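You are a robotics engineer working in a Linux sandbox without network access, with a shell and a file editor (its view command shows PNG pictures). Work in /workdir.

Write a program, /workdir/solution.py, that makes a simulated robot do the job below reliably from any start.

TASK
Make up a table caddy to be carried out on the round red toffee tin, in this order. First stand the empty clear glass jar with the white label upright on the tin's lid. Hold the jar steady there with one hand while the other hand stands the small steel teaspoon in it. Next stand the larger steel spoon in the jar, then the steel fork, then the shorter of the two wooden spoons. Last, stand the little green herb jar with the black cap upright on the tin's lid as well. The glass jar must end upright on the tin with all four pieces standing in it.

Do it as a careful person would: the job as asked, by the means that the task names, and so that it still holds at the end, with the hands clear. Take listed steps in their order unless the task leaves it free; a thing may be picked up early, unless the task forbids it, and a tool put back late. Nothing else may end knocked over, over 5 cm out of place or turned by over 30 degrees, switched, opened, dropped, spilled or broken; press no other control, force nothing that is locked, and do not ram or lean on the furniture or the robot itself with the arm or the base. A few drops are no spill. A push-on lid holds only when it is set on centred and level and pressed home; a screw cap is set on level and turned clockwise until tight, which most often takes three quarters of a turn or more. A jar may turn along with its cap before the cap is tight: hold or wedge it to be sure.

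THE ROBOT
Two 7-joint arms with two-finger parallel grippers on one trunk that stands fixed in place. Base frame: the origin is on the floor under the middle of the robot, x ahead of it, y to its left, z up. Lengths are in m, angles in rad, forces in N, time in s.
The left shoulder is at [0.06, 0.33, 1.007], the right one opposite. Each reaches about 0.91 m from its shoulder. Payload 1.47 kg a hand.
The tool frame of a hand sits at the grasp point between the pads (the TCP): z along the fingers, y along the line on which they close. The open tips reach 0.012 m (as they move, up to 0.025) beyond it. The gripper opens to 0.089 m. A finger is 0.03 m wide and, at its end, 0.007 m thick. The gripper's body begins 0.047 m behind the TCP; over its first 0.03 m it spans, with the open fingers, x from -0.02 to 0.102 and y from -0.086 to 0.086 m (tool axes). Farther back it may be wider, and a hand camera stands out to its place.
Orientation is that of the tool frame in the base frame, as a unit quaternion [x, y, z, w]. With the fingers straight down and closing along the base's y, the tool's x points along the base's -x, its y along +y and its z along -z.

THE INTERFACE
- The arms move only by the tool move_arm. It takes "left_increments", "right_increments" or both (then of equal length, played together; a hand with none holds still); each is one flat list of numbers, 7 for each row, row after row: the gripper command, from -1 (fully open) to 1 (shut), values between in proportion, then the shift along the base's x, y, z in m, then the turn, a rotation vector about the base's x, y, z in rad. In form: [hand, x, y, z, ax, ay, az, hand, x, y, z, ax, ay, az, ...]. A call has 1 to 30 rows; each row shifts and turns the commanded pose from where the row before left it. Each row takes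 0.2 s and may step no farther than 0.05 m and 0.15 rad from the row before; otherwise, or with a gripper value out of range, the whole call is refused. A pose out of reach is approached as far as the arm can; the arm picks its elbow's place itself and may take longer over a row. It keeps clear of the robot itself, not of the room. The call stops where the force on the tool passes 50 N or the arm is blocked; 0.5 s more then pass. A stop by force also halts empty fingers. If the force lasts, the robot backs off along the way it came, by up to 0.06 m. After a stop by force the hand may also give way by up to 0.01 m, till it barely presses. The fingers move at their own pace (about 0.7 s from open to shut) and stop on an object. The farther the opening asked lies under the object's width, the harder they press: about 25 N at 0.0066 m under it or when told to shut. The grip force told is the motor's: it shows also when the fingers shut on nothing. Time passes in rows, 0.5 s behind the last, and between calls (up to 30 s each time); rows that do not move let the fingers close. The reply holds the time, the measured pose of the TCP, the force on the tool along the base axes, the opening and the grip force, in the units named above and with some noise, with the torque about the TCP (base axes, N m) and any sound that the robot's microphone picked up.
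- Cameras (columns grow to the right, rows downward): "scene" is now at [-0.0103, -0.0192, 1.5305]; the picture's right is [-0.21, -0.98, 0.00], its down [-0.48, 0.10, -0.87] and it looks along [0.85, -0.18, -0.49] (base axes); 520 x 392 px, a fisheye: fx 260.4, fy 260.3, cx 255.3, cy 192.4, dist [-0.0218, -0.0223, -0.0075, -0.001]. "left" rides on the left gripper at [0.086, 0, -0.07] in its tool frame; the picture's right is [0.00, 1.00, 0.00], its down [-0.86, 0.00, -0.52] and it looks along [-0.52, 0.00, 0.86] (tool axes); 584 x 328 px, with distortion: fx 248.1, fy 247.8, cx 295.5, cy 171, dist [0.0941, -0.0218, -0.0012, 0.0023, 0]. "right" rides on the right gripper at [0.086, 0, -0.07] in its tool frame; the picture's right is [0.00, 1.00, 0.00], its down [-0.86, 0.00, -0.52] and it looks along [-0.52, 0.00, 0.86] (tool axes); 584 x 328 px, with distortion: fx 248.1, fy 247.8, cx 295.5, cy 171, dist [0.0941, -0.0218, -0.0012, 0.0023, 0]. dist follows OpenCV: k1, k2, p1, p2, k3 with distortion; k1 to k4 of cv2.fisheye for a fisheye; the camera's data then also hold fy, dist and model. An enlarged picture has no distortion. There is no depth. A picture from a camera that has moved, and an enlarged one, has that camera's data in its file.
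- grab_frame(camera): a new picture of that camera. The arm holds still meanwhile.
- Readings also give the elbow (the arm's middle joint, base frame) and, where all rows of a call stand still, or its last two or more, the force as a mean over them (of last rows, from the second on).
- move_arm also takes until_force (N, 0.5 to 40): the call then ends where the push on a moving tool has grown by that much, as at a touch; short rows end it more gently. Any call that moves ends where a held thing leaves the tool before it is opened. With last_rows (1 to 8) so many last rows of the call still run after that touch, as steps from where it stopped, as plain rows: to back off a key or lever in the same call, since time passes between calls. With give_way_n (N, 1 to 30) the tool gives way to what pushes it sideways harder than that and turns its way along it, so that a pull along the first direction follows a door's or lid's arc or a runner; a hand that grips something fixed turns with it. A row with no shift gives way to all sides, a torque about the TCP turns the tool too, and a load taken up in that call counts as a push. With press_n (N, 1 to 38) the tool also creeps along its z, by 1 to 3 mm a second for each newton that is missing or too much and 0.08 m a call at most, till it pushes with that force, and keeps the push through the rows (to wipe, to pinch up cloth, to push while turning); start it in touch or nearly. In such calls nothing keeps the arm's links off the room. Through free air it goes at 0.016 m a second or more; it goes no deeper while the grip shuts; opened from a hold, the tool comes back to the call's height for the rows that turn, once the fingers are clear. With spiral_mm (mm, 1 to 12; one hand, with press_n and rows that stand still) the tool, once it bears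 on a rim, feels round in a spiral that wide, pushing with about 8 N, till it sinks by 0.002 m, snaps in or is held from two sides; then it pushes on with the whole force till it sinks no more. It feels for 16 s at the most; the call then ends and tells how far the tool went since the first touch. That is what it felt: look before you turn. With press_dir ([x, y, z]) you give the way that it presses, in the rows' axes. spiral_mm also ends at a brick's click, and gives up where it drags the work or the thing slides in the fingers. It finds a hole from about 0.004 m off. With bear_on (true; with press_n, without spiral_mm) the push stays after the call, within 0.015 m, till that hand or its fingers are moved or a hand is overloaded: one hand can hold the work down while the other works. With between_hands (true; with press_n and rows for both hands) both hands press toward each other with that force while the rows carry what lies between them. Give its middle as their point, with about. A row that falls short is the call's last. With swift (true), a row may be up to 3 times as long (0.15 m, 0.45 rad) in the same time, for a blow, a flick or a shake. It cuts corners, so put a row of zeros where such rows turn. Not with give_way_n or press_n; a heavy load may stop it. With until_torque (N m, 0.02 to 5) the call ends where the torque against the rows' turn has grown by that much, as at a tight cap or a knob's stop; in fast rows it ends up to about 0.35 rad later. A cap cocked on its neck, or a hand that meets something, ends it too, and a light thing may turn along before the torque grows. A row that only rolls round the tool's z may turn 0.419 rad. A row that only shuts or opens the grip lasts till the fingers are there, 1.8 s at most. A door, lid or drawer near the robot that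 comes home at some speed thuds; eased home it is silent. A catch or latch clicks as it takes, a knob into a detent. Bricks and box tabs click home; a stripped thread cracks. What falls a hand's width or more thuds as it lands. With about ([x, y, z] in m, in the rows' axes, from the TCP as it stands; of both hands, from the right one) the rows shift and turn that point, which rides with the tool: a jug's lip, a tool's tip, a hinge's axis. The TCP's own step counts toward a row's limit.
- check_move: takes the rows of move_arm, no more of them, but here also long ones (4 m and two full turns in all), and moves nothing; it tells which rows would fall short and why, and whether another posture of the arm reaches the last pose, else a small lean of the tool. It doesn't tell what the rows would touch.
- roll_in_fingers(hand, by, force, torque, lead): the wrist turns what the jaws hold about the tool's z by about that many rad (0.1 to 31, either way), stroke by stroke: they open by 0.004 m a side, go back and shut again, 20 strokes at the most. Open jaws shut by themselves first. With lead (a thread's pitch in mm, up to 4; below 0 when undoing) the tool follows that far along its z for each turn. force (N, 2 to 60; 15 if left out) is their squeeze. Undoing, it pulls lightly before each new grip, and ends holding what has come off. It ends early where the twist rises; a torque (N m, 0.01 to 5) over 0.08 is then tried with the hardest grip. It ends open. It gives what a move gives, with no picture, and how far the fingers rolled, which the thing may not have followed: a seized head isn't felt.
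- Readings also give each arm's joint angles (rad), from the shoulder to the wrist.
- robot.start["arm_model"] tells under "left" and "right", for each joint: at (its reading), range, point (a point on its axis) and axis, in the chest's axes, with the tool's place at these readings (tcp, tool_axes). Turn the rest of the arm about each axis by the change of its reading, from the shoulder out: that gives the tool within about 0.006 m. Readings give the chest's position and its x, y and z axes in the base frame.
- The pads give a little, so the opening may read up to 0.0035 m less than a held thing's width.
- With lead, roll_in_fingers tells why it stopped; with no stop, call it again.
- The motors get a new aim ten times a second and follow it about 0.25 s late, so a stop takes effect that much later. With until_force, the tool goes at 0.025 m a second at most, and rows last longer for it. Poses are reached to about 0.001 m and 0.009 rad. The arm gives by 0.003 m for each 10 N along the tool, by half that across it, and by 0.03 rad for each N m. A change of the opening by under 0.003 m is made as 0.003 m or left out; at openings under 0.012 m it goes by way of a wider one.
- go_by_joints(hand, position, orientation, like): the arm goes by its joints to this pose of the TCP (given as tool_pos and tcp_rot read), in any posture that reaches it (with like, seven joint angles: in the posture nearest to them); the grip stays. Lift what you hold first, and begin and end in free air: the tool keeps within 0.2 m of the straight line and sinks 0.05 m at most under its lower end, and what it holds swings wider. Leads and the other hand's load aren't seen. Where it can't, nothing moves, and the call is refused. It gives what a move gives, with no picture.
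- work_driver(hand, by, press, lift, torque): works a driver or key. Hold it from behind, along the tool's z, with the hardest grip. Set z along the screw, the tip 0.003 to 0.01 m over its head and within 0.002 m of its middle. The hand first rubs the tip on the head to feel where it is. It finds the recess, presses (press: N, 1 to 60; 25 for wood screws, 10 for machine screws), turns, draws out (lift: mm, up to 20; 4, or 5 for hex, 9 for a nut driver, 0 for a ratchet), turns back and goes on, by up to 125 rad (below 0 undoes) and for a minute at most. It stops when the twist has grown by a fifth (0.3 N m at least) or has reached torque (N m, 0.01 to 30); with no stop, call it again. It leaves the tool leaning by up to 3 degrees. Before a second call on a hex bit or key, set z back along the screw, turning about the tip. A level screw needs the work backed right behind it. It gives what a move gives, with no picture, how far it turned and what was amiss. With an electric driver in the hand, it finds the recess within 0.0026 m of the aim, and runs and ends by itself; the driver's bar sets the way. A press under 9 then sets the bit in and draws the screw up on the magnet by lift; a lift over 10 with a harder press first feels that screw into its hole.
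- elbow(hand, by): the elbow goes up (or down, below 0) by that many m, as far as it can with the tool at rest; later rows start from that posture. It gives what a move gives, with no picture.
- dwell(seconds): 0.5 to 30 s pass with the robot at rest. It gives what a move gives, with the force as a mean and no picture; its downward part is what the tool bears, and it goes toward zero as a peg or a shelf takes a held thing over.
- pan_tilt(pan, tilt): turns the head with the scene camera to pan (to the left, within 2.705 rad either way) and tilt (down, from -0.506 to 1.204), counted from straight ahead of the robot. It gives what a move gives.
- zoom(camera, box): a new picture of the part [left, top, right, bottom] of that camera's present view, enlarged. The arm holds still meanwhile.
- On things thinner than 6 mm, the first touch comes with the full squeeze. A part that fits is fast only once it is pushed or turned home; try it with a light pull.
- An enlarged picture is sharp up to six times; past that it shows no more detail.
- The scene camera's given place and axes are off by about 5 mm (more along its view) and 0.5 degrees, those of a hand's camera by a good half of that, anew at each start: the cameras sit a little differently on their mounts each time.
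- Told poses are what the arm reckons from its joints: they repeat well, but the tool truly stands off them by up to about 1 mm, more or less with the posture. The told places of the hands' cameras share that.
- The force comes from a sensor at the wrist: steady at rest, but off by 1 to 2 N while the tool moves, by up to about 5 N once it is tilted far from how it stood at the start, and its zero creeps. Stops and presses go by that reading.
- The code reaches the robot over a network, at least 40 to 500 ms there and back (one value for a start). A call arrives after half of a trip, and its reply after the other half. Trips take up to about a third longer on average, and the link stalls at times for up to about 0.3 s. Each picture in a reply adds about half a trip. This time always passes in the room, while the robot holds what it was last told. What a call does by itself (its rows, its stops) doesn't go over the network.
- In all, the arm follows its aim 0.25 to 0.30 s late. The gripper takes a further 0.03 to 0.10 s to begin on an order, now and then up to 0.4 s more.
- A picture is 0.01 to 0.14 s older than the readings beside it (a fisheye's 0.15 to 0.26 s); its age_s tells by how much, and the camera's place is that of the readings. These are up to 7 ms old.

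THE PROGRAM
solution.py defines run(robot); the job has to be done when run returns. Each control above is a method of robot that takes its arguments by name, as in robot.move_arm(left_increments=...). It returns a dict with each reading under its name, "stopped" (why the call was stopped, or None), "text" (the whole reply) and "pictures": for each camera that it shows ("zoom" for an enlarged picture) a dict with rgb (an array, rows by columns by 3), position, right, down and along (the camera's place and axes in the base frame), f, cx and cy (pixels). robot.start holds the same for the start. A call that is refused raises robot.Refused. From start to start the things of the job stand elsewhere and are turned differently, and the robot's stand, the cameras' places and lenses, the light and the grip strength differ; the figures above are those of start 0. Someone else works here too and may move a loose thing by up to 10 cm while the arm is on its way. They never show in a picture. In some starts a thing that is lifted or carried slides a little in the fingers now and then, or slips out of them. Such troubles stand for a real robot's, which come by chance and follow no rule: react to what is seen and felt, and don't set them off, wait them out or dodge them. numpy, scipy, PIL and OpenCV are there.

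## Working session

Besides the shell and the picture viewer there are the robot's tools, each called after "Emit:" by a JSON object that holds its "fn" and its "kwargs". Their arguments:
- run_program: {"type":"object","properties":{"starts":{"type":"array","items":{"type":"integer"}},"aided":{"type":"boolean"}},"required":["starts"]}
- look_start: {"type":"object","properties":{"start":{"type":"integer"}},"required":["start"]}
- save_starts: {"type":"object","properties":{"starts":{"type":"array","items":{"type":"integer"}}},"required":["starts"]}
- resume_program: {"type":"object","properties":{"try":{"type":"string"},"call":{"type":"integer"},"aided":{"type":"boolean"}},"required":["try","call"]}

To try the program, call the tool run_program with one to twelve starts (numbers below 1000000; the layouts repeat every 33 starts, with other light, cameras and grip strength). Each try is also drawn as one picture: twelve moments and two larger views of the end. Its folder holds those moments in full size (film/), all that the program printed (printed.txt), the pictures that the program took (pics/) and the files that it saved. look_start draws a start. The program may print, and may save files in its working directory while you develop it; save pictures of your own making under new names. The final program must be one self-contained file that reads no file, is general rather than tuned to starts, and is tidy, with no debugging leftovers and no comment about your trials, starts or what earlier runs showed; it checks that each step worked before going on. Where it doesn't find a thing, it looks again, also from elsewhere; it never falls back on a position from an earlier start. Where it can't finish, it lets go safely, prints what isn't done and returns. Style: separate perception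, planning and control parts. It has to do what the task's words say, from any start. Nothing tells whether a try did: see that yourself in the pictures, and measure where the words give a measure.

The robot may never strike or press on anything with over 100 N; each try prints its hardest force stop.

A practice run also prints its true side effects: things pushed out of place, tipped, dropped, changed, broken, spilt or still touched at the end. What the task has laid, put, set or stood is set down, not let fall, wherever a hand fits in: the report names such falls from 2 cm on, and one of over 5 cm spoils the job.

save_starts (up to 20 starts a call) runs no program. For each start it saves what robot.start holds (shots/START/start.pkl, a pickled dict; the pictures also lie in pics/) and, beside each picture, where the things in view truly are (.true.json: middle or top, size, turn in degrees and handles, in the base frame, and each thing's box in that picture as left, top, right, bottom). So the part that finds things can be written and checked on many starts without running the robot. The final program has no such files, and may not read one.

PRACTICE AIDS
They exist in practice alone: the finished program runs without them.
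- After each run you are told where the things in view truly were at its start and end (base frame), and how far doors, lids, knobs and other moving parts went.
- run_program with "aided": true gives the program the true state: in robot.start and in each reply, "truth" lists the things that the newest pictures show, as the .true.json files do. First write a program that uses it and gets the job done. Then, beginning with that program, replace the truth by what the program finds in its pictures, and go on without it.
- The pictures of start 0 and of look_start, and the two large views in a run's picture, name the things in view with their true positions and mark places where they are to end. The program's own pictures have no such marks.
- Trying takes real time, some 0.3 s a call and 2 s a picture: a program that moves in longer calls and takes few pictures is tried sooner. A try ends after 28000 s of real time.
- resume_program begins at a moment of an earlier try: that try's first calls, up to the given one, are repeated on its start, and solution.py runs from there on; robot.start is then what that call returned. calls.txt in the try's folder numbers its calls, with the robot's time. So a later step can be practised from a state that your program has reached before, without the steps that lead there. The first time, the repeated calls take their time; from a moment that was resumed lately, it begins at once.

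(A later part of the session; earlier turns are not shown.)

```bash
cd /workdir; cat src/c_plan.py
```

```text
# ======================================================================================
# Planning
# ======================================================================================

FULL_OPENING = 0.089
PINCH_OPENING = 0.030
ROW_STEP, ROW_TURN = 0.035, 0.125
LOOK_DOWN = 0.545         # the lean at which a hand's camera looks straight down
CAMERA = np.array([0.086, 0.0, -0.07])
STAND_LEAN = deg(76)      # a pinched piece then hangs 14 degrees off the vertical
PALM = -0.046             # the hand's body begins here, along the tool's z
TRAVEL = WORKTOP + 0.205  # at this height the hand passes over all that stands on the worktop
SAFE_GAP = 0.012          # more room than this round the hand counts for nothing


def finger_reach(opening):
    """How far the finger tips stand beyond the TCP."""
    return float(np.interp(opening, [0.0, 0.035, 0.06, FULL_OPENING], [0.025, 0.025, 0.0215, 0.012]))


@lru_cache(maxsize=None)
def hand_points(opening):
    """Points on the outside of the hand and wrist, in the tool frame."""
    half, tip = opening / 2, finger_reach(opening)
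    joint = np.array([half + 0.018, tip - 0.041])
    knuckle = np.array([np.interp(opening, [0.0, 0.023, FULL_OPENING], [0.056, 0.066, 0.088]),
                        np.interp(opening, [0.0, 0.023, FULL_OPENING], [-0.040, -0.045, -0.068])])
    points = []
    for side in (-1, 1):
        for x in (-0.015, 0.0, 0.015):
            points += [(x, side * (half + out), tip - back)
                       for out, back in ((0.0, 0.0), (0.007, 0.0), (0.012, 0.014), (0.012, 0.028), (0.018, 0.041))]
        for x, share in product((-0.007, 0.007), (0.25, 0.5, 0.75, 1.0)):
            y, z = joint + share * (knuckle - joint)
            points.append((x, side * y, z))
        for z, depth in ((-0.047, 0.020), (-0.07, 0.025), (-0.095, 0.030), (-0.13, 0.037)):
            points += [(side * depth, y, z) for y in np.linspace(-0.052, 0.052, 5)]
        points += [(x, side * 0.015, z) for x, z in ((0.068, -0.064), (0.094, -0.048), (0.108, -0.072), (0.083, -0.090),
                                                     (0.06, -0.12), (-0.052, -0.09), (-0.052, -0.13))]
    for z, angle in product((-0.16, -0.2, -0.25, -0.29), np.arange(8) * np.pi / 4):
        points.append((0.046 * np.cos(angle), 0.046 * np.sin(angle), z))
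    return np.array(points)


def post(spot, radius, height):
    """An obstacle: an upright cylinder as (x, y, radius, bottom, top)."""
    return spot[0], spot[1], radius, spot[2], spot[2] + height


def posts_of(thing):
    if isinstance(thing, Piece):
        along = np.linspace(0.004, thing.kind.length - 0.004, 24)
        return [post(at_height(point, thing.spot[2]), max(half, 0.005), height + 0.004)
                for point, half, height in zip(thing.spine(along), *thing.kind.profile(along))]
    shape = thing.shape
    if thing.fallen:
        return [post(at_height(point, thing.spot[2]), shape.radius, 2 * shape.radius)
                for point in thing.on_axis(shape.height * np.array([0.2, 0.5, 0.8]))]
    return [post(thing.spot, shape.reach, shape.height)]


def room_round(points, posts):
    """The least distance from the points to the obstacles and the cupboards overhead."""
    points = np.reshape(points, (-1, 3))
    room = np.maximum(CUPBOARD_FRONT - points[:, 0], CUPBOARD_BOTTOM - points[:, 2]).min()
    if len(posts):
        x, y, radius, bottom, top = np.array(posts).T
        out = np.hypot(points[:, :1] - x, points[:, 1:2] - y) - radius
        over = np.maximum(points[:, 2:] - top, bottom - points[:, 2:])
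        distance = np.hypot(np.maximum(out, 0), np.maximum(over, 0)) + np.minimum(np.maximum(out, over), 0)
        room = min(room, distance.min())
    return float(room)


def steps_along(route, step=ROW_STEP, turn=ROW_TURN):
    """The poses, one for each row, that lead from the route's first pose through the others."""
    poses = []
    for a, b in zip(route, route[1:]):
        rows = max(np.linalg.norm(b.point - a.point) / step, np.hypot(b.azimuth - a.azimuth, b.lean - a.lean) / turn)
        count = int(np.ceil(rows))
        poses += [Pose(a.point + t * (b.point - a.point), a.azimuth + t * (b.azimuth - a.azimuth),
                       a.lean + t * (b.lean - a.lean)) for t in np.arange(1, count + 1) / max(count, 1)]
    return poses or route[-1:]


def route_room(route, opening, posts, load=()):
    """The least room that the hand and its load (points of the tool frame) have along a route."""
    local = np.vstack([hand_points(opening), np.reshape(load, (-1, 3))])
    return room_round([pose.to_base(local) for pose in [route[0]] + steps_along(route, 0.02)], posts)


class Chain:
    """The arm's joints. The robot follows rows by the least joint motion, and so does this."""

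    def __init__(self, start, side):
        model = start["arm_model"][side]
        origin, frame = np.array(start["chest position"]), np.array(start["chest axes"]).T
        self.zero, self.limits = np.array(model["at"]), np.array(model["range"])
        self.pivots = np.array(model["point"]) @ frame.T + origin
        self.axes = np.array(model["axis"]) @ frame.T
        self.axes /= np.linalg.norm(self.axes, axis=1, keepdims=True)
        self.tcp = frame @ model["tcp"] + origin
        self.tool = Rotation.from_matrix(frame @ np.array(model["tool_axes"]).T).as_matrix()

    def forward(self, joints):
        """The TCP, the tool's axes and the Jacobian."""
        turned, shift, pivots, axes = np.eye(3), np.zeros(3), [], []
        turns = Rotation.from_rotvec(self.axes * (joints - self.zero)[:, None]).as_matrix()
        for pivot, axis, turn in zip(self.pivots, self.axes, turns):
            pivots.append(turned @ pivot + shift)
            axes.append(turned @ axis)
            shift = shift + turned @ (pivot - turn @ pivot)
            turned = turned @ turn
        tcp, axes = turned @ self.tcp + shift, np.array(axes)
        return tcp, turned @ self.tool, np.vstack([np.cross(axes, tcp - np.array(pivots)).T, axes.T])

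    def solve(self, joints, pose, rounds=12):
        """The nearest joint angles that reach the pose, or None."""
        joints, wanted = np.array(joints, float), pose.axes
        for _ in range(rounds):
            tcp, axes, jacobian = self.forward(joints)
            error = np.r_[pose.point - tcp, turn_between(axes, wanted)]
            if np.linalg.norm(error) < 5e-4:
                return joints
            for _ in range(2):
                change = jacobian.T @ np.linalg.solve(jacobian @ jacobian.T + 1e-5 * np.eye(6), error)
                at_stop = np.where(change > 0, joints >= self.limits[:, 1], joints <= self.limits[:, 0])
                if not at_stop.any():
                    break
                jacobian = jacobian * ~at_stop
            joints = np.clip(joints + change * min(1.0, 0.4 / np.abs(change).max()), *self.limits.T)
        return None

    def follow(self, joints, route):
        """The joint angles at the route's end, or None if it leads out of reach or spins a joint."""
        for pose in steps_along(route):
            before, joints = joints, self.solve(joints, pose)
            if joints is None or (np.abs(joints - before) > [1.0, 1.0, 1.0, 0.45, 0.45, 0.45, 0.45]).any():
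                return None
        return joints


@dataclass(frozen=True, eq=False)
class Plan:
    """The way to a grip (high over it, hovering, the grip itself) and the way on with the load."""
    reach: list
    carry: list
    merit: float = 0.0
    pinch: "Pinch" = None


def first_followable(arm, plans):
    """The best of the plans that the arm can follow from where it is."""
    for plan in sorted(plans, key=lambda plan: -plan.merit):
        if arm.chain.follow(arm.joints, [arm.pose] + plan.reach + plan.carry) is not None:
            return plan
    return None


def windings(azimuth):
    azimuth = nearest_angle(azimuth, 0.0)
    return [a for a in (azimuth, azimuth - 2 * np.pi, azimuth + 2 * np.pi) if abs(a) < deg(197)]


def camera_over(point, height, azimuth=0.0):
    """The pose from which the hand's camera looks straight down on a point."""
    return Pose(np.zeros(3), azimuth, LOOK_DOWN).placing(CAMERA, point + height * UP)


def glass_seat(tin):
    """The glass jar stands a little to the left and back, which leaves room for the herb jar."""
    return at_height(tin.spot + 0.028 * heading(deg(65)), LID)


def herb_seat(tin, glass, sign):
    """Across the lid from the glass jar, on the side of the arm that brings it if there is room."""
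    seats = [at_height(tin.spot + 0.057 * heading(angle), LID) for angle in deg(np.arange(0, 360, 5))]
    return max(seats, key=lambda seat: min(apart(seat, glass.spot), 0.08)
               + 0.02 * (seat - tin.spot) @ heading(sign * deg(115)))


def roomiest_way(start, end, opening, posts, load):
    """A way between two poses, straight or round one corner, and the room that it has."""
    line = end.point - start.point
    aside = np.cross(UP, line) / max(np.linalg.norm(line), 1e-6)
    best = [start, end], min(route_room([start, end], opening, posts, load), SAFE_GAP)
    for swerve, share in product((-0.04, 0.04, -0.08, 0.08), (0.3, 0.6)):
        if best[1] < SAFE_GAP:
            way = [start, replace(start, point=start.point + share * line + swerve * aside), end]
            room = min(route_room(way, opening, posts, load), SAFE_GAP)
            best = (way, room) if room > best[1] + 0.002 else best
    return best


def jar_opening(shape):
    return min(2 * shape.radius + 0.028, FULL_OPENING)


def jar_grips(jar):
    """Grips across the jar's body, with the way down to each. An upright jar is taken from the
    side, as low as the palm allows. A fallen one is taken from above, the camera toward its top."""
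    shape, grips = jar.shape, []
    if jar.fallen:
        for azimuth, lean, share in product(windings(jar.yaw), deg([-20, -10, 0, 10]), (0.45, 0.55, 0.65, 0.72)):
            depth = max(shape.radius, finger_reach(2 * shape.radius) + 0.008)
            grips.append(Pose(at_height(jar.on_axis(share * shape.height), jar.spot[2] + depth + 0.006), azimuth, lean))
    else:
        step = np.pi / 2 if shape.power > 2 else np.pi / 9
        azimuths = [a for a in nearest_angle(jar.yaw, 0.0, step) + step * np.arange(-6, 7) if abs(a) < deg(125)]
        for azimuth, lean in product(azimuths, deg([72, 62, 50, 36])):
            options = [Pose(jar.on_axis(height) - 0.007 * heading(azimuth), azimuth, lean)
                       for height in np.arange(0.47, 0.85, 0.03) * shape.height]
            grips += [grip for grip in options if grip.to_tool(jar.hull())[:, 2].min() > PALM][:1]
    top = jar.hull()[:, 2].max()
    return [[grip.at(max(top + 0.03, LID + 0.03)), grip] for grip in grips]


def over_seat(grip, jar, seat, azimuth):
    """The pose in which the gripped jar hangs upright, a little over the seat."""
    bearing = Pose(np.zeros(3), azimuth, grip.lean + (np.pi / 2 if jar.fallen else 0.0))
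    return bearing.placing(grip.to_tool(jar.foot), seat + 0.022 * UP)


def plan_jar(arm, jar, seat, bearings, posts):
    """Grip a jar and carry it to over its seat, where the hand is to have one of the bearings."""
    shape, opening, rated = jar.shape, jar_opening(jar.shape), []
    for reach in jar_grips(jar):
        grip = reach[-1]
        room = route_room(reach, opening, posts)
        # What stands at the back of the worktop is not known, so the hand should hardly reach past the jar there.
        overhang = grip.to_base(hand_points(opening))[:, 0].max() - max(jar.hull()[:, 0].max(), seat[0] + 0.12)
        security = 0.0 if jar.fallen else 0.25 * (jar.spot[2] + 0.47 * shape.height - grip.point[2])
        poise = -0.02 * max(grip.lean + deg(10), 0.0) if jar.fallen else 0.004 * grip.lean
        swing = min(abs(grip.azimuth - bearing) for bearing in bearings)
        if room > -0.002:
            rated.append((min(room, SAFE_GAP) - 0.3 * max(overhang, 0.0) + security + poise - 0.003 * swing, reach))
    for _, (hover, grip) in sorted(rated, key=lambda entry: -entry[0]):
        plans, load = [], grip.to_tool(jar.hull())
        lifted = grip.moved((max(seat[2] - jar.spot[2], 0.0) + (0.045 if jar.fallen else 0.022)) * UP)
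        for bearing in bearings:
            over = over_seat(grip, jar, seat, bearing)
            near = over.moved(-0.03 * heading(bearing))
            way, room = roomiest_way(lifted, near, 2 * shape.radius, posts, load)
            if room > 0.002:
                plans.append(Plan([hover.at(max(hover.point[2], TRAVEL)), hover, grip], [*way, over],
                                  room - 0.004 * abs(bearing - grip.azimuth)))
        plan = first_followable(arm, plans)
        if plan:
            return plan
    return None


def plan_steadying(arm, glass):
    """Come in level from the arm's own side and take the jar low, so that its mouth stays free."""
    plans = []
    azimuth = nearest_angle(glass.yaw, -arm.sign * deg(75), np.pi / 2)
    for lean in deg([85, 80]):
        grip = Pose(glass.spot + 0.047 * UP - 0.006 * heading(azimuth), azimuth, lean)
        back = grip.moved(-0.07 * heading(azimuth))
        plans.append(Plan([back.moved(0.08 * UP - 0.06 * heading(azimuth)), back, grip], [], lean))
    return first_followable(arm, plans)


@dataclass(frozen=True)
class Pinch:
    """How the finger tips meet a lying piece: where along it, how far the hand leans (which lifts
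    its camera over a neighbour) and how far it is turned off the piece's line."""
    along: float
    lean: float = 0.0
    turn: float = 0.0

    def pose(self, piece, near=None):
        """The hand's pose with the finger tips on the surface, wound like the azimuth given."""
        azimuth = piece.yaw + np.pi + self.turn
        bearing = Pose(np.zeros(3), azimuth if near is None else nearest_angle(azimuth, near), self.lean)
        tip = np.array([0.0, 0.0, finger_reach(0.0)])
        return bearing.placing(tip, at_height(piece.spine(self.along), piece.spot[2] + 0.015 * abs(np.sin(self.lean))))

    def reach(self, piece, near=None):
        grip = self.pose(piece, near)
        return [grip.at(max(grip.point[2] + 0.085, LID + 0.035)), grip]

    def held_spine(self, piece):
        """The piece's middle line in the tool frame, foot first."""
        return self.pose(piece).to_tool(piece.spine(np.linspace(0.0, piece.kind.length, 9)))


def hanging(spine, azimuth, foot):
    """The pose in which a piece (its spine given in the tool frame) hangs with its foot there."""
    upward = spine[-1] - spine[0]
    lean = np.clip(STAND_LEAN + np.arctan2(upward[2] - 0.01, upward[0]), deg(-15), deg(81))
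    return Pose(np.zeros(3), azimuth, lean).placing(spine[0], foot)


def showing_poses(glass, azimuth, spine):
    """Two poses, beside the jar and over it, that show the piece to the head from two sides."""
    over, side = glass.spot + (GLASS.height + 0.042) * UP, np.sign(azimuth)
    return [hanging(spine, azimuth + side * deg(42), over - 0.11 * heading(side * deg(80))), hanging(spine, azimuth, over)]


def entry_poses(glass, azimuth, spine, aside=0.0):
    """The way down into the jar. The foot goes down on the hand's side, so that the piece comes
    to lean away from the hand, clear of the next one."""
    axis = glass.spot + aside * heading(azimuth + np.pi / 2)
    return [hanging(spine, azimuth, axis - back * heading(azimuth) + height * UP)
            for back, height in ((0.004, GLASS.height + 0.022), (0.013, 0.06), (0.019, 0.0), (0.019, -0.025))]


def plan_piece(arm, piece, glass, posts, least_room):
    """Pinch the handle from above, the camera on the side away from the foot, and turn the hand
    nearly level, so that the piece hangs foot down beside the jar."""
    pinches = []
    for (rank, along), lean in product(enumerate(piece.kind.grips), (0.0, 0.15)):
        pinch = Pinch(along, lean)
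        room = route_room(pinch.reach(piece), PINCH_OPENING, posts)
        if room >= least_room:
            pinches.append((min(room, SAFE_GAP) - 0.003 * rank - 0.02 * abs(lean), pinch))
    for _, pinch in sorted(pinches, key=lambda entry: -entry[0]):
        plans, spine = [], pinch.held_spine(piece)
        for azimuth, swing, early in product(windings(pinch.pose(piece).azimuth), deg([62, 72]), (0.0, 0.6, 1.0)):
            hover, grip = pinch.reach(piece, azimuth)
            high, (beside, over) = grip.at(TRAVEL), showing_poses(glass, -arm.sign * swing, spine)
            turned = Pose(at_height(high.point + min(early, 0.7) * (beside.point - high.point), high.point[2] + 0.02 * early),
                          azimuth + early * (beside.azimuth - azimuth), high.lean)
            carry = [high, turned, beside, over]
            room = min(route_room(carry[:-1], 0.01, posts, spine), route_room([arm.pose, high], PINCH_OPENING, posts))
            merit = min(room, SAFE_GAP) - 0.01 * swing - 0.003 * early - 0.0005 * abs(azimuth - beside.azimuth)
            plans.append(Plan([high, hover, grip], carry, merit, pinch))
        plan = first_followable(arm, plans)
        if plan:
            return plan
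    return None


def plan_slide(arm, piece, posts, is_free):
    """Where there is no room for a pinch: press a finger tip on the piece and slide it into the open."""
    kind = piece.kind
    spine = piece.spine(np.linspace(0.0, kind.length, 8))
    hands = [Pinch(kind.grips[0], lean).pose(piece).to_base(hand_points(PINCH_OPENING)) for lean in (0.0, 0.15)]
    shifts = []
    for distance, direction in product(np.arange(0.02, 0.17, 0.015), np.arange(24) * np.pi / 12):
        shift = distance * heading(piece.yaw + direction)
        swept = np.concatenate([spine + share * shift for share in np.linspace(0.0, 1.0, 9)[1:]])
        room = max(room_round(hand + shift, posts) for hand in hands)
        if room > 0.008 and is_free(swept) and room_round(swept, posts) > min(0.012, room_round(spine, posts) - 0.001):
            shifts.append((min(room, 0.025) - 0.12 * distance - 0.004 * abs(np.sin(direction)), shift))
    plans = []
    for merit, shift in sorted(shifts, key=lambda entry: -entry[0])[:4]:
        for share, turn in product((0.45, 0.55, 0.35), np.arange(8) * np.pi / 4):
            touch = Pinch(share * kind.length, turn=turn)
            for azimuth in windings(touch.pose(piece).azimuth):
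                hover, press = touch.reach(piece, azimuth)
                press = press.moved(0.008 * UP)
                reach, carry = [hover.at(TRAVEL), hover, press], [press.moved(shift), hover.moved(shift)]
                room = route_room(reach + carry, 0.0, posts)
                if room > 0.002:
                    plans.append(Plan(reach, carry, merit + min(room, SAFE_GAP) - 0.02 * abs(share - 0.45)
                                      - 0.001 * abs(azimuth) - 0.003 * abs(np.sin(2 * turn)), touch))
    return first_followable(arm, plans)


def plan_return(arm):
    """The way from free air to the rest pose: outward first, and round the wrist's dead centre."""
    pose, rest = arm.pose, arm.rest
    out = replace(pose, point=rest.point + [0.07, -arm.sign * 0.08, 0.03])
    halfway = replace(pose, point=(pose.point + out.point) / 2)
    ways = [[halfway, rest], [halfway, replace(out, lean=rest.lean), rest]]
    return next((way for way in ways if arm.chain.follow(arm.joints, [pose, *way]) is not None), [out])
```

```bash
cd /workdir; cat src/d_control.py src/e_job.py
```

```text
# ======================================================================================
# Control
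# ======================================================================================

EMPTY_GAP = 0.0015        # fingers that read less than this hold nothing


class Outcome(Enum):
    DONE = "arrived"
    TOUCHED = "met something"
    LOST = "lost its load"
    FAILED = "was stopped or fell short"


class Setback(Exception):
    """A step went wrong in a way that a fresh look and another go may mend."""


class Link:
    """The robot's controls, and its newest readings."""

    def __init__(self, robot):
        self.robot, self.readings = robot, dict(robot.start)

    def call(self, control, **arguments):
        try:
            reply = getattr(self.robot, control)(**arguments)
        except self.robot.Refused as refusal:
            raise Setback(f"{control} was refused: {refusal}") from refusal
        self.readings.update(reply)
        return reply


class Arm:
    REST_JOINTS = np.array([0.0, -0.8, 0.0, 2.2, 0.0, 1.4, 0.0])

    def __init__(self, link, side):
        self.link, self.side = link, side
        self.sign = 1 if side == "left" else -1
        self.chain = Chain(link.readings, side)
        self.rest = Pose(np.array([0.33, self.sign * 0.42, WORKTOP + 0.24]), 0.0, 0.3)
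        self.rest_joints = self.chain.solve(self.REST_JOINTS, self.rest, rounds=40)
        self.opening = FULL_OPENING
        self.trail = []           # the poses passed since it took its load; empty without a load
        self.way_out = None       # the shift that gets it out of a tight place
        self.pose, self.axes = self.rest, self.rest.axes
        self.take_measured_pose()
        self.find_winding()

    def reading(self, name):
        return np.array(self.link.readings[f"{self.side}_{name}"], float)

    @property
    def joints(self):
        return self.reading("joint angles")

    @property
    def gap(self):
        return float(self.reading("finger_gap"))

    @property
    def measured_axes(self):
        return Rotation.from_quat(self.reading("tcp_rot")).as_matrix()

    def take_measured_pose(self):
        self.axes = self.measured_axes
        across, fingers = self.axes[:, 1], self.axes[:, 2]
        azimuth = nearest_angle(np.arctan2(across[0], -across[1]), self.pose.azimuth)
        self.pose = Pose(self.reading("tool_pos"), azimuth, np.arctan2(fingers @ heading(azimuth), -fingers[2]))

    def find_winding(self):
        """Count the azimuth so that turning back to zero unwinds the wrist."""
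        def strain(pose):
            joints = self.chain.follow(self.joints, [pose, self.rest])
            return np.inf if joints is None else np.abs(joints - self.rest_joints).max()

        turned = [replace(self.pose, azimuth=self.pose.azimuth + turns * 2 * np.pi) for turns in (0, -1, 1)]
        self.pose = min(turned, key=strain)

    def send(self, rows, **options):
        grip = float(np.clip(1 - 2 * self.opening / FULL_OPENING, -1, 1))
        numbers = [float(number) for row in rows for number in (grip, *row)]
        return self.link.call("move_arm", **{f"{self.side}_increments": numbers}, **options)["stopped"]

    def set_opening(self, opening):
        if opening != self.opening:
            self.opening, self.trail = opening, []
            self.send([np.zeros(6)])

    def move(self, *route, step=ROW_STEP, **options):
        """Go through the poses; the options are those of move_arm."""
        poses = steps_along([self.pose, *route], step)
        if np.linalg.norm(turn_between(self.axes, self.pose.axes)) > 0.02:
            poses.insert(0, self.pose)
        for first in range(0, len(poses), 30):
            outcome = self.run_rows(poses[first:first + 30], options)
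            if outcome is not Outcome.DONE:
                return outcome
        return Outcome.DONE

    def run_rows(self, poses, options):
        passed, rows, axes = [self.pose], [], self.axes
        for pose in poses:
            turn = turn_between(axes, pose.axes)
            turn *= min(1.0, 0.148 / max(np.linalg.norm(turn), 1e-9))
            rows.append(np.r_[pose.point - passed[-1].point, turn])
            axes = Rotation.from_rotvec(turn).as_matrix() @ axes
            passed.append(pose)
        stopped = self.send(rows, **options) or ""
        point = self.reading("tool_pos")
        self.pose, self.axes, outcome = poses[-1], axes, Outcome.DONE
        if stopped:
            self.pose = min(passed[:1] + steps_along(passed, 0.0003, 0.005), key=self.miss)
            self.axes = self.pose.axes
            outcome = Outcome.TOUCHED if "as much as was asked" in stopped else Outcome.FAILED
        elif np.linalg.norm(point - self.pose.point) > 0.006 or self.miss(self.pose) > 0.012:
            outcome = Outcome.FAILED
        if outcome is Outcome.FAILED or "press_n" in options:
            self.take_measured_pose()
        if self.trail and ("left the tool" in stopped or self.gap < EMPTY_GAP):
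            self.trail, outcome = [], Outcome.LOST
        elif self.trail:
            self.trail += [*passed[1:int(np.argmin([self.miss(pose) for pose in passed]))], self.pose]
        return outcome

    def miss(self, pose):
        """How far the hand is from a pose; a turn counts as at a hand's breadth from the TCP."""
        return float(np.linalg.norm(pose.point - self.reading("tool_pos"))
                     + 0.1 * np.linalg.norm(self.measured_axes - pose.axes))

    def go(self, *route, **options):
        """A move that has to arrive."""
        outcome = self.move(*route, **options)
        if outcome is not Outcome.DONE:
            raise Setback(f"the {self.side} hand {outcome.value}")

    def creep(self, *route):
        """A slow move among things that has to arrive without a touch."""
        self.go(*route, step=0.02, until_force=5.0)

    def feel(self, *route, force=3.0):
        """A slow move that ends at the first touch; tells whether there was one."""
        outcome = self.move(*route, step=0.02, until_force=force)
        if outcome in (Outcome.LOST, Outcome.FAILED):
            raise Setback(f"the {self.side} hand {outcome.value}")
        return outcome is Outcome.TOUCHED

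    def take(self, least, most, what):
        """Shut the fingers on a thing of a known width."""
        opening = self.opening
        self.set_opening(0.0)
        if not least <= self.gap <= most:
            self.set_opening(opening)
            raise Setback(f"the fingers did not close on the {what}")
        self.trail = [self.pose]

    def let_go(self):
        self.set_opening(min(self.gap + 0.018, FULL_OPENING))

    def put_back(self):
        """Take the load back the way it came and set it down by touch."""
        start, way = self.trail[0], self.trail[:0:-1]
        if any(pose.point[2] > start.point[2] + 0.003 for pose in way):
            self.way_out = None
            self.move(*(pose.at(max(pose.point[2], start.point[2] + 0.022)) for pose in way), step=0.02)
        if self.trail and len(way):
            self.move(self.pose.at(min(self.pose.point[2], start.point[2]) - 0.01), step=0.02, until_force=5.0)
        self.let_go()

    def park(self):
        """Put down any load, rise clear of the things and take up the rest posture."""
        if self.trail:
            self.put_back()
        if self.way_out is not None:
            self.move(self.pose.moved(self.way_out), step=0.012)
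            self.way_out = None
        if self.miss(self.rest) > 0.012:
            if self.pose.point[2] < TRAVEL - 0.005:
                self.move(self.pose.at(TRAVEL), step=0.02)
            self.move(*plan_return(self))
        if self.miss(self.rest) > 0.012 or np.abs(self.joints - self.rest_joints).max() > 0.45:
            self.link.call("go_by_joints", hand=self.side, position=self.rest.point.tolist(),
                           orientation=Rotation.from_matrix(self.rest.axes).as_quat().tolist(),
                           like=self.rest_joints.tolist())
            self.pose = self.rest
            self.take_measured_pose()


# ======================================================================================
# The job
# ======================================================================================

STEPS = (GLASS, *KINDS, HERB)
SETBACKS_A_STEP = 8


class Caddy:
    """Each round looks at the worktop afresh and takes the first step that is not done."""

    def __init__(self, robot):
        self.link = Link(robot)
        self.left, self.right = Arm(self.link, "left"), Arm(self.link, "right")
        self.sight = Sight(self.link)
        self.things = {}          # where each thing was last seen, by its shape or kind
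        self.done = []
        self.setbacks = dict.fromkeys(STEPS, 0)

    # ---------------------------------------------------------------- looking

    def posts(self, without=None):
        """All known things but one, as obstacles."""
        posts = [entry for what, thing in self.things.items() if what is not without for entry in posts_of(thing)]
        if SPOON in self.done:
            posts.append(post(self.things[GLASS].on_axis(GLASS.height), 0.045, 0.055))
        return posts

    def arm_for(self, thing):
        """The arm on the thing's side of the tin, and the other one."""
        on_left = thing.spot[1] > self.things[TIN].spot[1] + 0.04
        return (self.left, self.right) if on_left else (self.right, self.left)

    def survey(self):
        known = self.things
        self.things = self.sight.survey([what for what in STEPS if what not in self.done or what in (GLASS, HERB)])
        for what in (TIN, GLASS):
            if what in known and what in self.things and agree(known[what], self.things[what], 0.008):
                self.things[what] = known[what]

    def look_closely(self, arm, what):
        """Bring the thing's place up to date with the hand's camera; tells how far it was off."""
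        before = self.things[what]
        seen = self.sight.close_look(arm, before)
        if seen is None:
            raise Setback(f"the {what.name} is not where it was seen")
        self.things[what] = seen
        return seen.spot - before.spot

    def look_down_on(self, arm, what, height=0.2):
        thing = self.things[what]
        arm.set_opening(FULL_OPENING)
        arm.go(camera_over(thing.spot, max(thing.hull()[:, 2].max() + height, 1.27) - thing.spot[2],
                           nearest_angle(0.0, arm.pose.azimuth)))
        self.look_closely(arm, what)

    # ---------------------------------------------------------------- the jars

    def lift_jar(self, arm, shape, seat, bearings):
        """Grip the jar and bring it to over its seat."""
        self.look_down_on(arm, shape)
        jar = self.things[shape]
        plan = plan_jar(arm, jar, seat, bearings, self.posts(shape))
        if plan is None:
            raise Setback(f"there is no way to the {shape.name}")
        high, hover, grip = plan.reach
        arm.set_opening(jar_opening(shape))
        arm.go(high, hover, step=0.02)
        shift = self.look_closely(arm, shape)
        arm.creep(hover.moved(shift), grip.moved(shift))
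        arm.take(2 * shape.radius - 0.005, 2 * shape.radius + 0.004, shape.name)
        arm.go(arm.pose.moved(0.015 * UP), plan.carry[0].moved(shift), *plan.carry[1:-2], step=0.022)
        arm.way_out = -0.07 * heading(plan.carry[-1].azimuth) if shape is HERB else None
        arm.go(*plan.carry[-2:], step=0.022)

    def set_down_jar(self, arm, shape):
        tin = self.sight.check(self.things[TIN])
        if tin is None:
            raise Setback("the tin is not where it was seen")
        if not arm.feel(arm.pose.moved(-0.034 * UP), force=4.0):
            raise Setback(f"the {shape.name} did not meet the lid")
        arm.let_go()

    def stand_glass(self):
        arm, _ = self.arm_for(self.things[GLASS])
        self.look_down_on(arm, TIN, 0.28)
        seat = glass_seat(self.things[TIN])
        self.lift_jar(arm, GLASS, seat, -arm.sign * deg([0, 12, 24, 85, 100]))
        self.set_down_jar(arm, GLASS)
        self.things[GLASS] = Vessel(GLASS, seat, arm.pose.azimuth)
        arm.go(arm.pose.at(LID + GLASS.height + 0.05), step=0.015)
        self.look_down_on(arm, GLASS)
        if apart(self.things[GLASS].spot, seat) > 0.012:
            raise Setback("the glass jar does not stand at its seat")

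    def stand_herb(self):
        arm, _ = self.arm_for(self.things[HERB])
        glass = self.things[GLASS]
        seat = herb_seat(self.things[TIN], glass, arm.sign)
        self.lift_jar(arm, HERB, seat, azimuth_of(glass.spot - seat) + deg([0, 15, -15]))
        self.set_down_jar(arm, HERB)

    # ---------------------------------------------------------------- the cutlery

    def steady_glass(self, arm):
        plan = plan_steadying(arm, self.things[GLASS])
        if plan is None:
            raise Setback("there is no way to steady the glass jar")
        high, back, grip = plan.reach
        arm.set_opening(FULL_OPENING)
        arm.go(high, back)
        shift = self.look_closely(arm, GLASS)
        arm.way_out = -0.09 * heading(grip.azimuth)
        arm.creep(back.moved(shift), grip.moved(shift))
        arm.take(2 * GLASS.radius - 0.005, 2 * GLASS.radius + 0.004, GLASS.name)

    def hover_over(self, arm, kind, plan):
        """Go to over the piece, look at it once more, and give the hover and grip poses for it."""
        arm.set_opening(PINCH_OPENING)
        arm.go(plan.reach[0])
        arm.creep(plan.reach[1])
        self.look_closely(arm, kind)
        return plan.pinch.reach(self.things[kind], arm.pose.azimuth)

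    def slide_into_the_open(self, arm, kind):
        plan = plan_slide(arm, self.things[kind], self.posts(kind), self.sight.is_free)
        if plan is None:
            raise Setback(f"there is no room at the {kind.name}")
        hover, press = self.hover_over(arm, kind, plan)
        arm.set_opening(0.0)
        if not arm.feel(hover, press.moved(-0.004 * UP)) or arm.pose.point[2] > press.point[2] + 0.022:
            raise Setback(f"the finger did not come down on the {kind.name}")
        shift = plan.carry[0].point - plan.reach[-1].point
        arm.move(arm.pose.moved(shift), step=0.008, press_n=4.0)
        arm.park()
        self.survey()

    def pick_up_piece(self, arm, kind, plan):
        hover, grip = self.hover_over(arm, kind, plan)
        if not arm.feel(hover, grip.moved(-0.006 * UP)) or arm.pose.point[2] > grip.point[2] + 0.005:
            raise Setback(f"the fingers did not get down beside the {kind.name}")
        arm.take(EMPTY_GAP, 0.016, kind.name)
        arm.go(arm.pose.moved(0.015 * UP), arm.pose.at(TRAVEL), step=0.02)
        return plan.pinch.held_spine(self.things[kind])

    def measure_held_piece(self, arm, kind, spine, way):
        """Show the piece to the head from two sides, to learn how it now sits in the fingers."""
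        glass, looks = self.things[GLASS], []
        for route in (way[:-1], way[-1:]):
            arm.go(*route)
            looks.append((self.sight.close_up(glass.on_axis(0.2) + [0.0, arm.sign * 0.04, 0.0], 0.17), arm.pose))
        return self.sight.held_spine(kind, spine, looks)

    def stand_piece(self, kind):
        arm, other = self.arm_for(self.things[kind])
        plan = plan_piece(arm, self.things[kind], self.things[GLASS], self.posts(kind), 0.005)
        if plan is None:
            self.slide_into_the_open(arm, kind)
            plan = plan_piece(arm, self.things[kind], self.things[GLASS], self.posts(kind), 0.001)
        if plan is None:
            raise Setback(f"there is no way to the {kind.name}")
        if kind is TEASPOON:
            self.steady_glass(other)
        spine = self.pick_up_piece(arm, kind, plan)
        spine = self.measure_held_piece(arm, kind, spine, plan.carry[1:])
        entry = entry_poses(self.things[GLASS], arm.pose.azimuth, spine)
        arm.go(entry[0], step=0.015)
        arm.way_out = -0.05 * heading(arm.pose.azimuth) + 0.02 * UP
        arm.feel(*entry[1:])
        if arm.pose.to_base(spine[0])[2] > LID + 0.03:
            raise Setback(f"the {kind.name} did not go down to the jar's floor")
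        arm.let_go()
        arm.park()

    # ---------------------------------------------------------------- the whole

    def take_step(self, step):
        missing = [what for what in (TIN, GLASS, step) if what not in self.things]
        if missing:
            raise Setback(f"the {missing[0].name} is not to be seen")
        if step is GLASS:
            self.stand_glass()
        elif step is HERB:
            self.stand_herb()
        else:
            self.stand_piece(step)

    def clear_hands(self):
        for arm in sorted((self.left, self.right), key=lambda arm: len(arm.trail) == 1):
            arm.park()

    def make(self):
        self.sight.turn_head()
        while True:
            self.clear_hands()
            self.survey()
            step = next((step for step in STEPS if step not in self.done), None)
            if step is None or self.setbacks[step] >= SETBACKS_A_STEP:
                return
            try:
                self.take_step(step)
                self.done.append(step)
            except Setback as setback:
                print(f"{step.name}: {setback}")
                self.setbacks[step] += 1


def run(robot):
    Caddy(robot).make()
```

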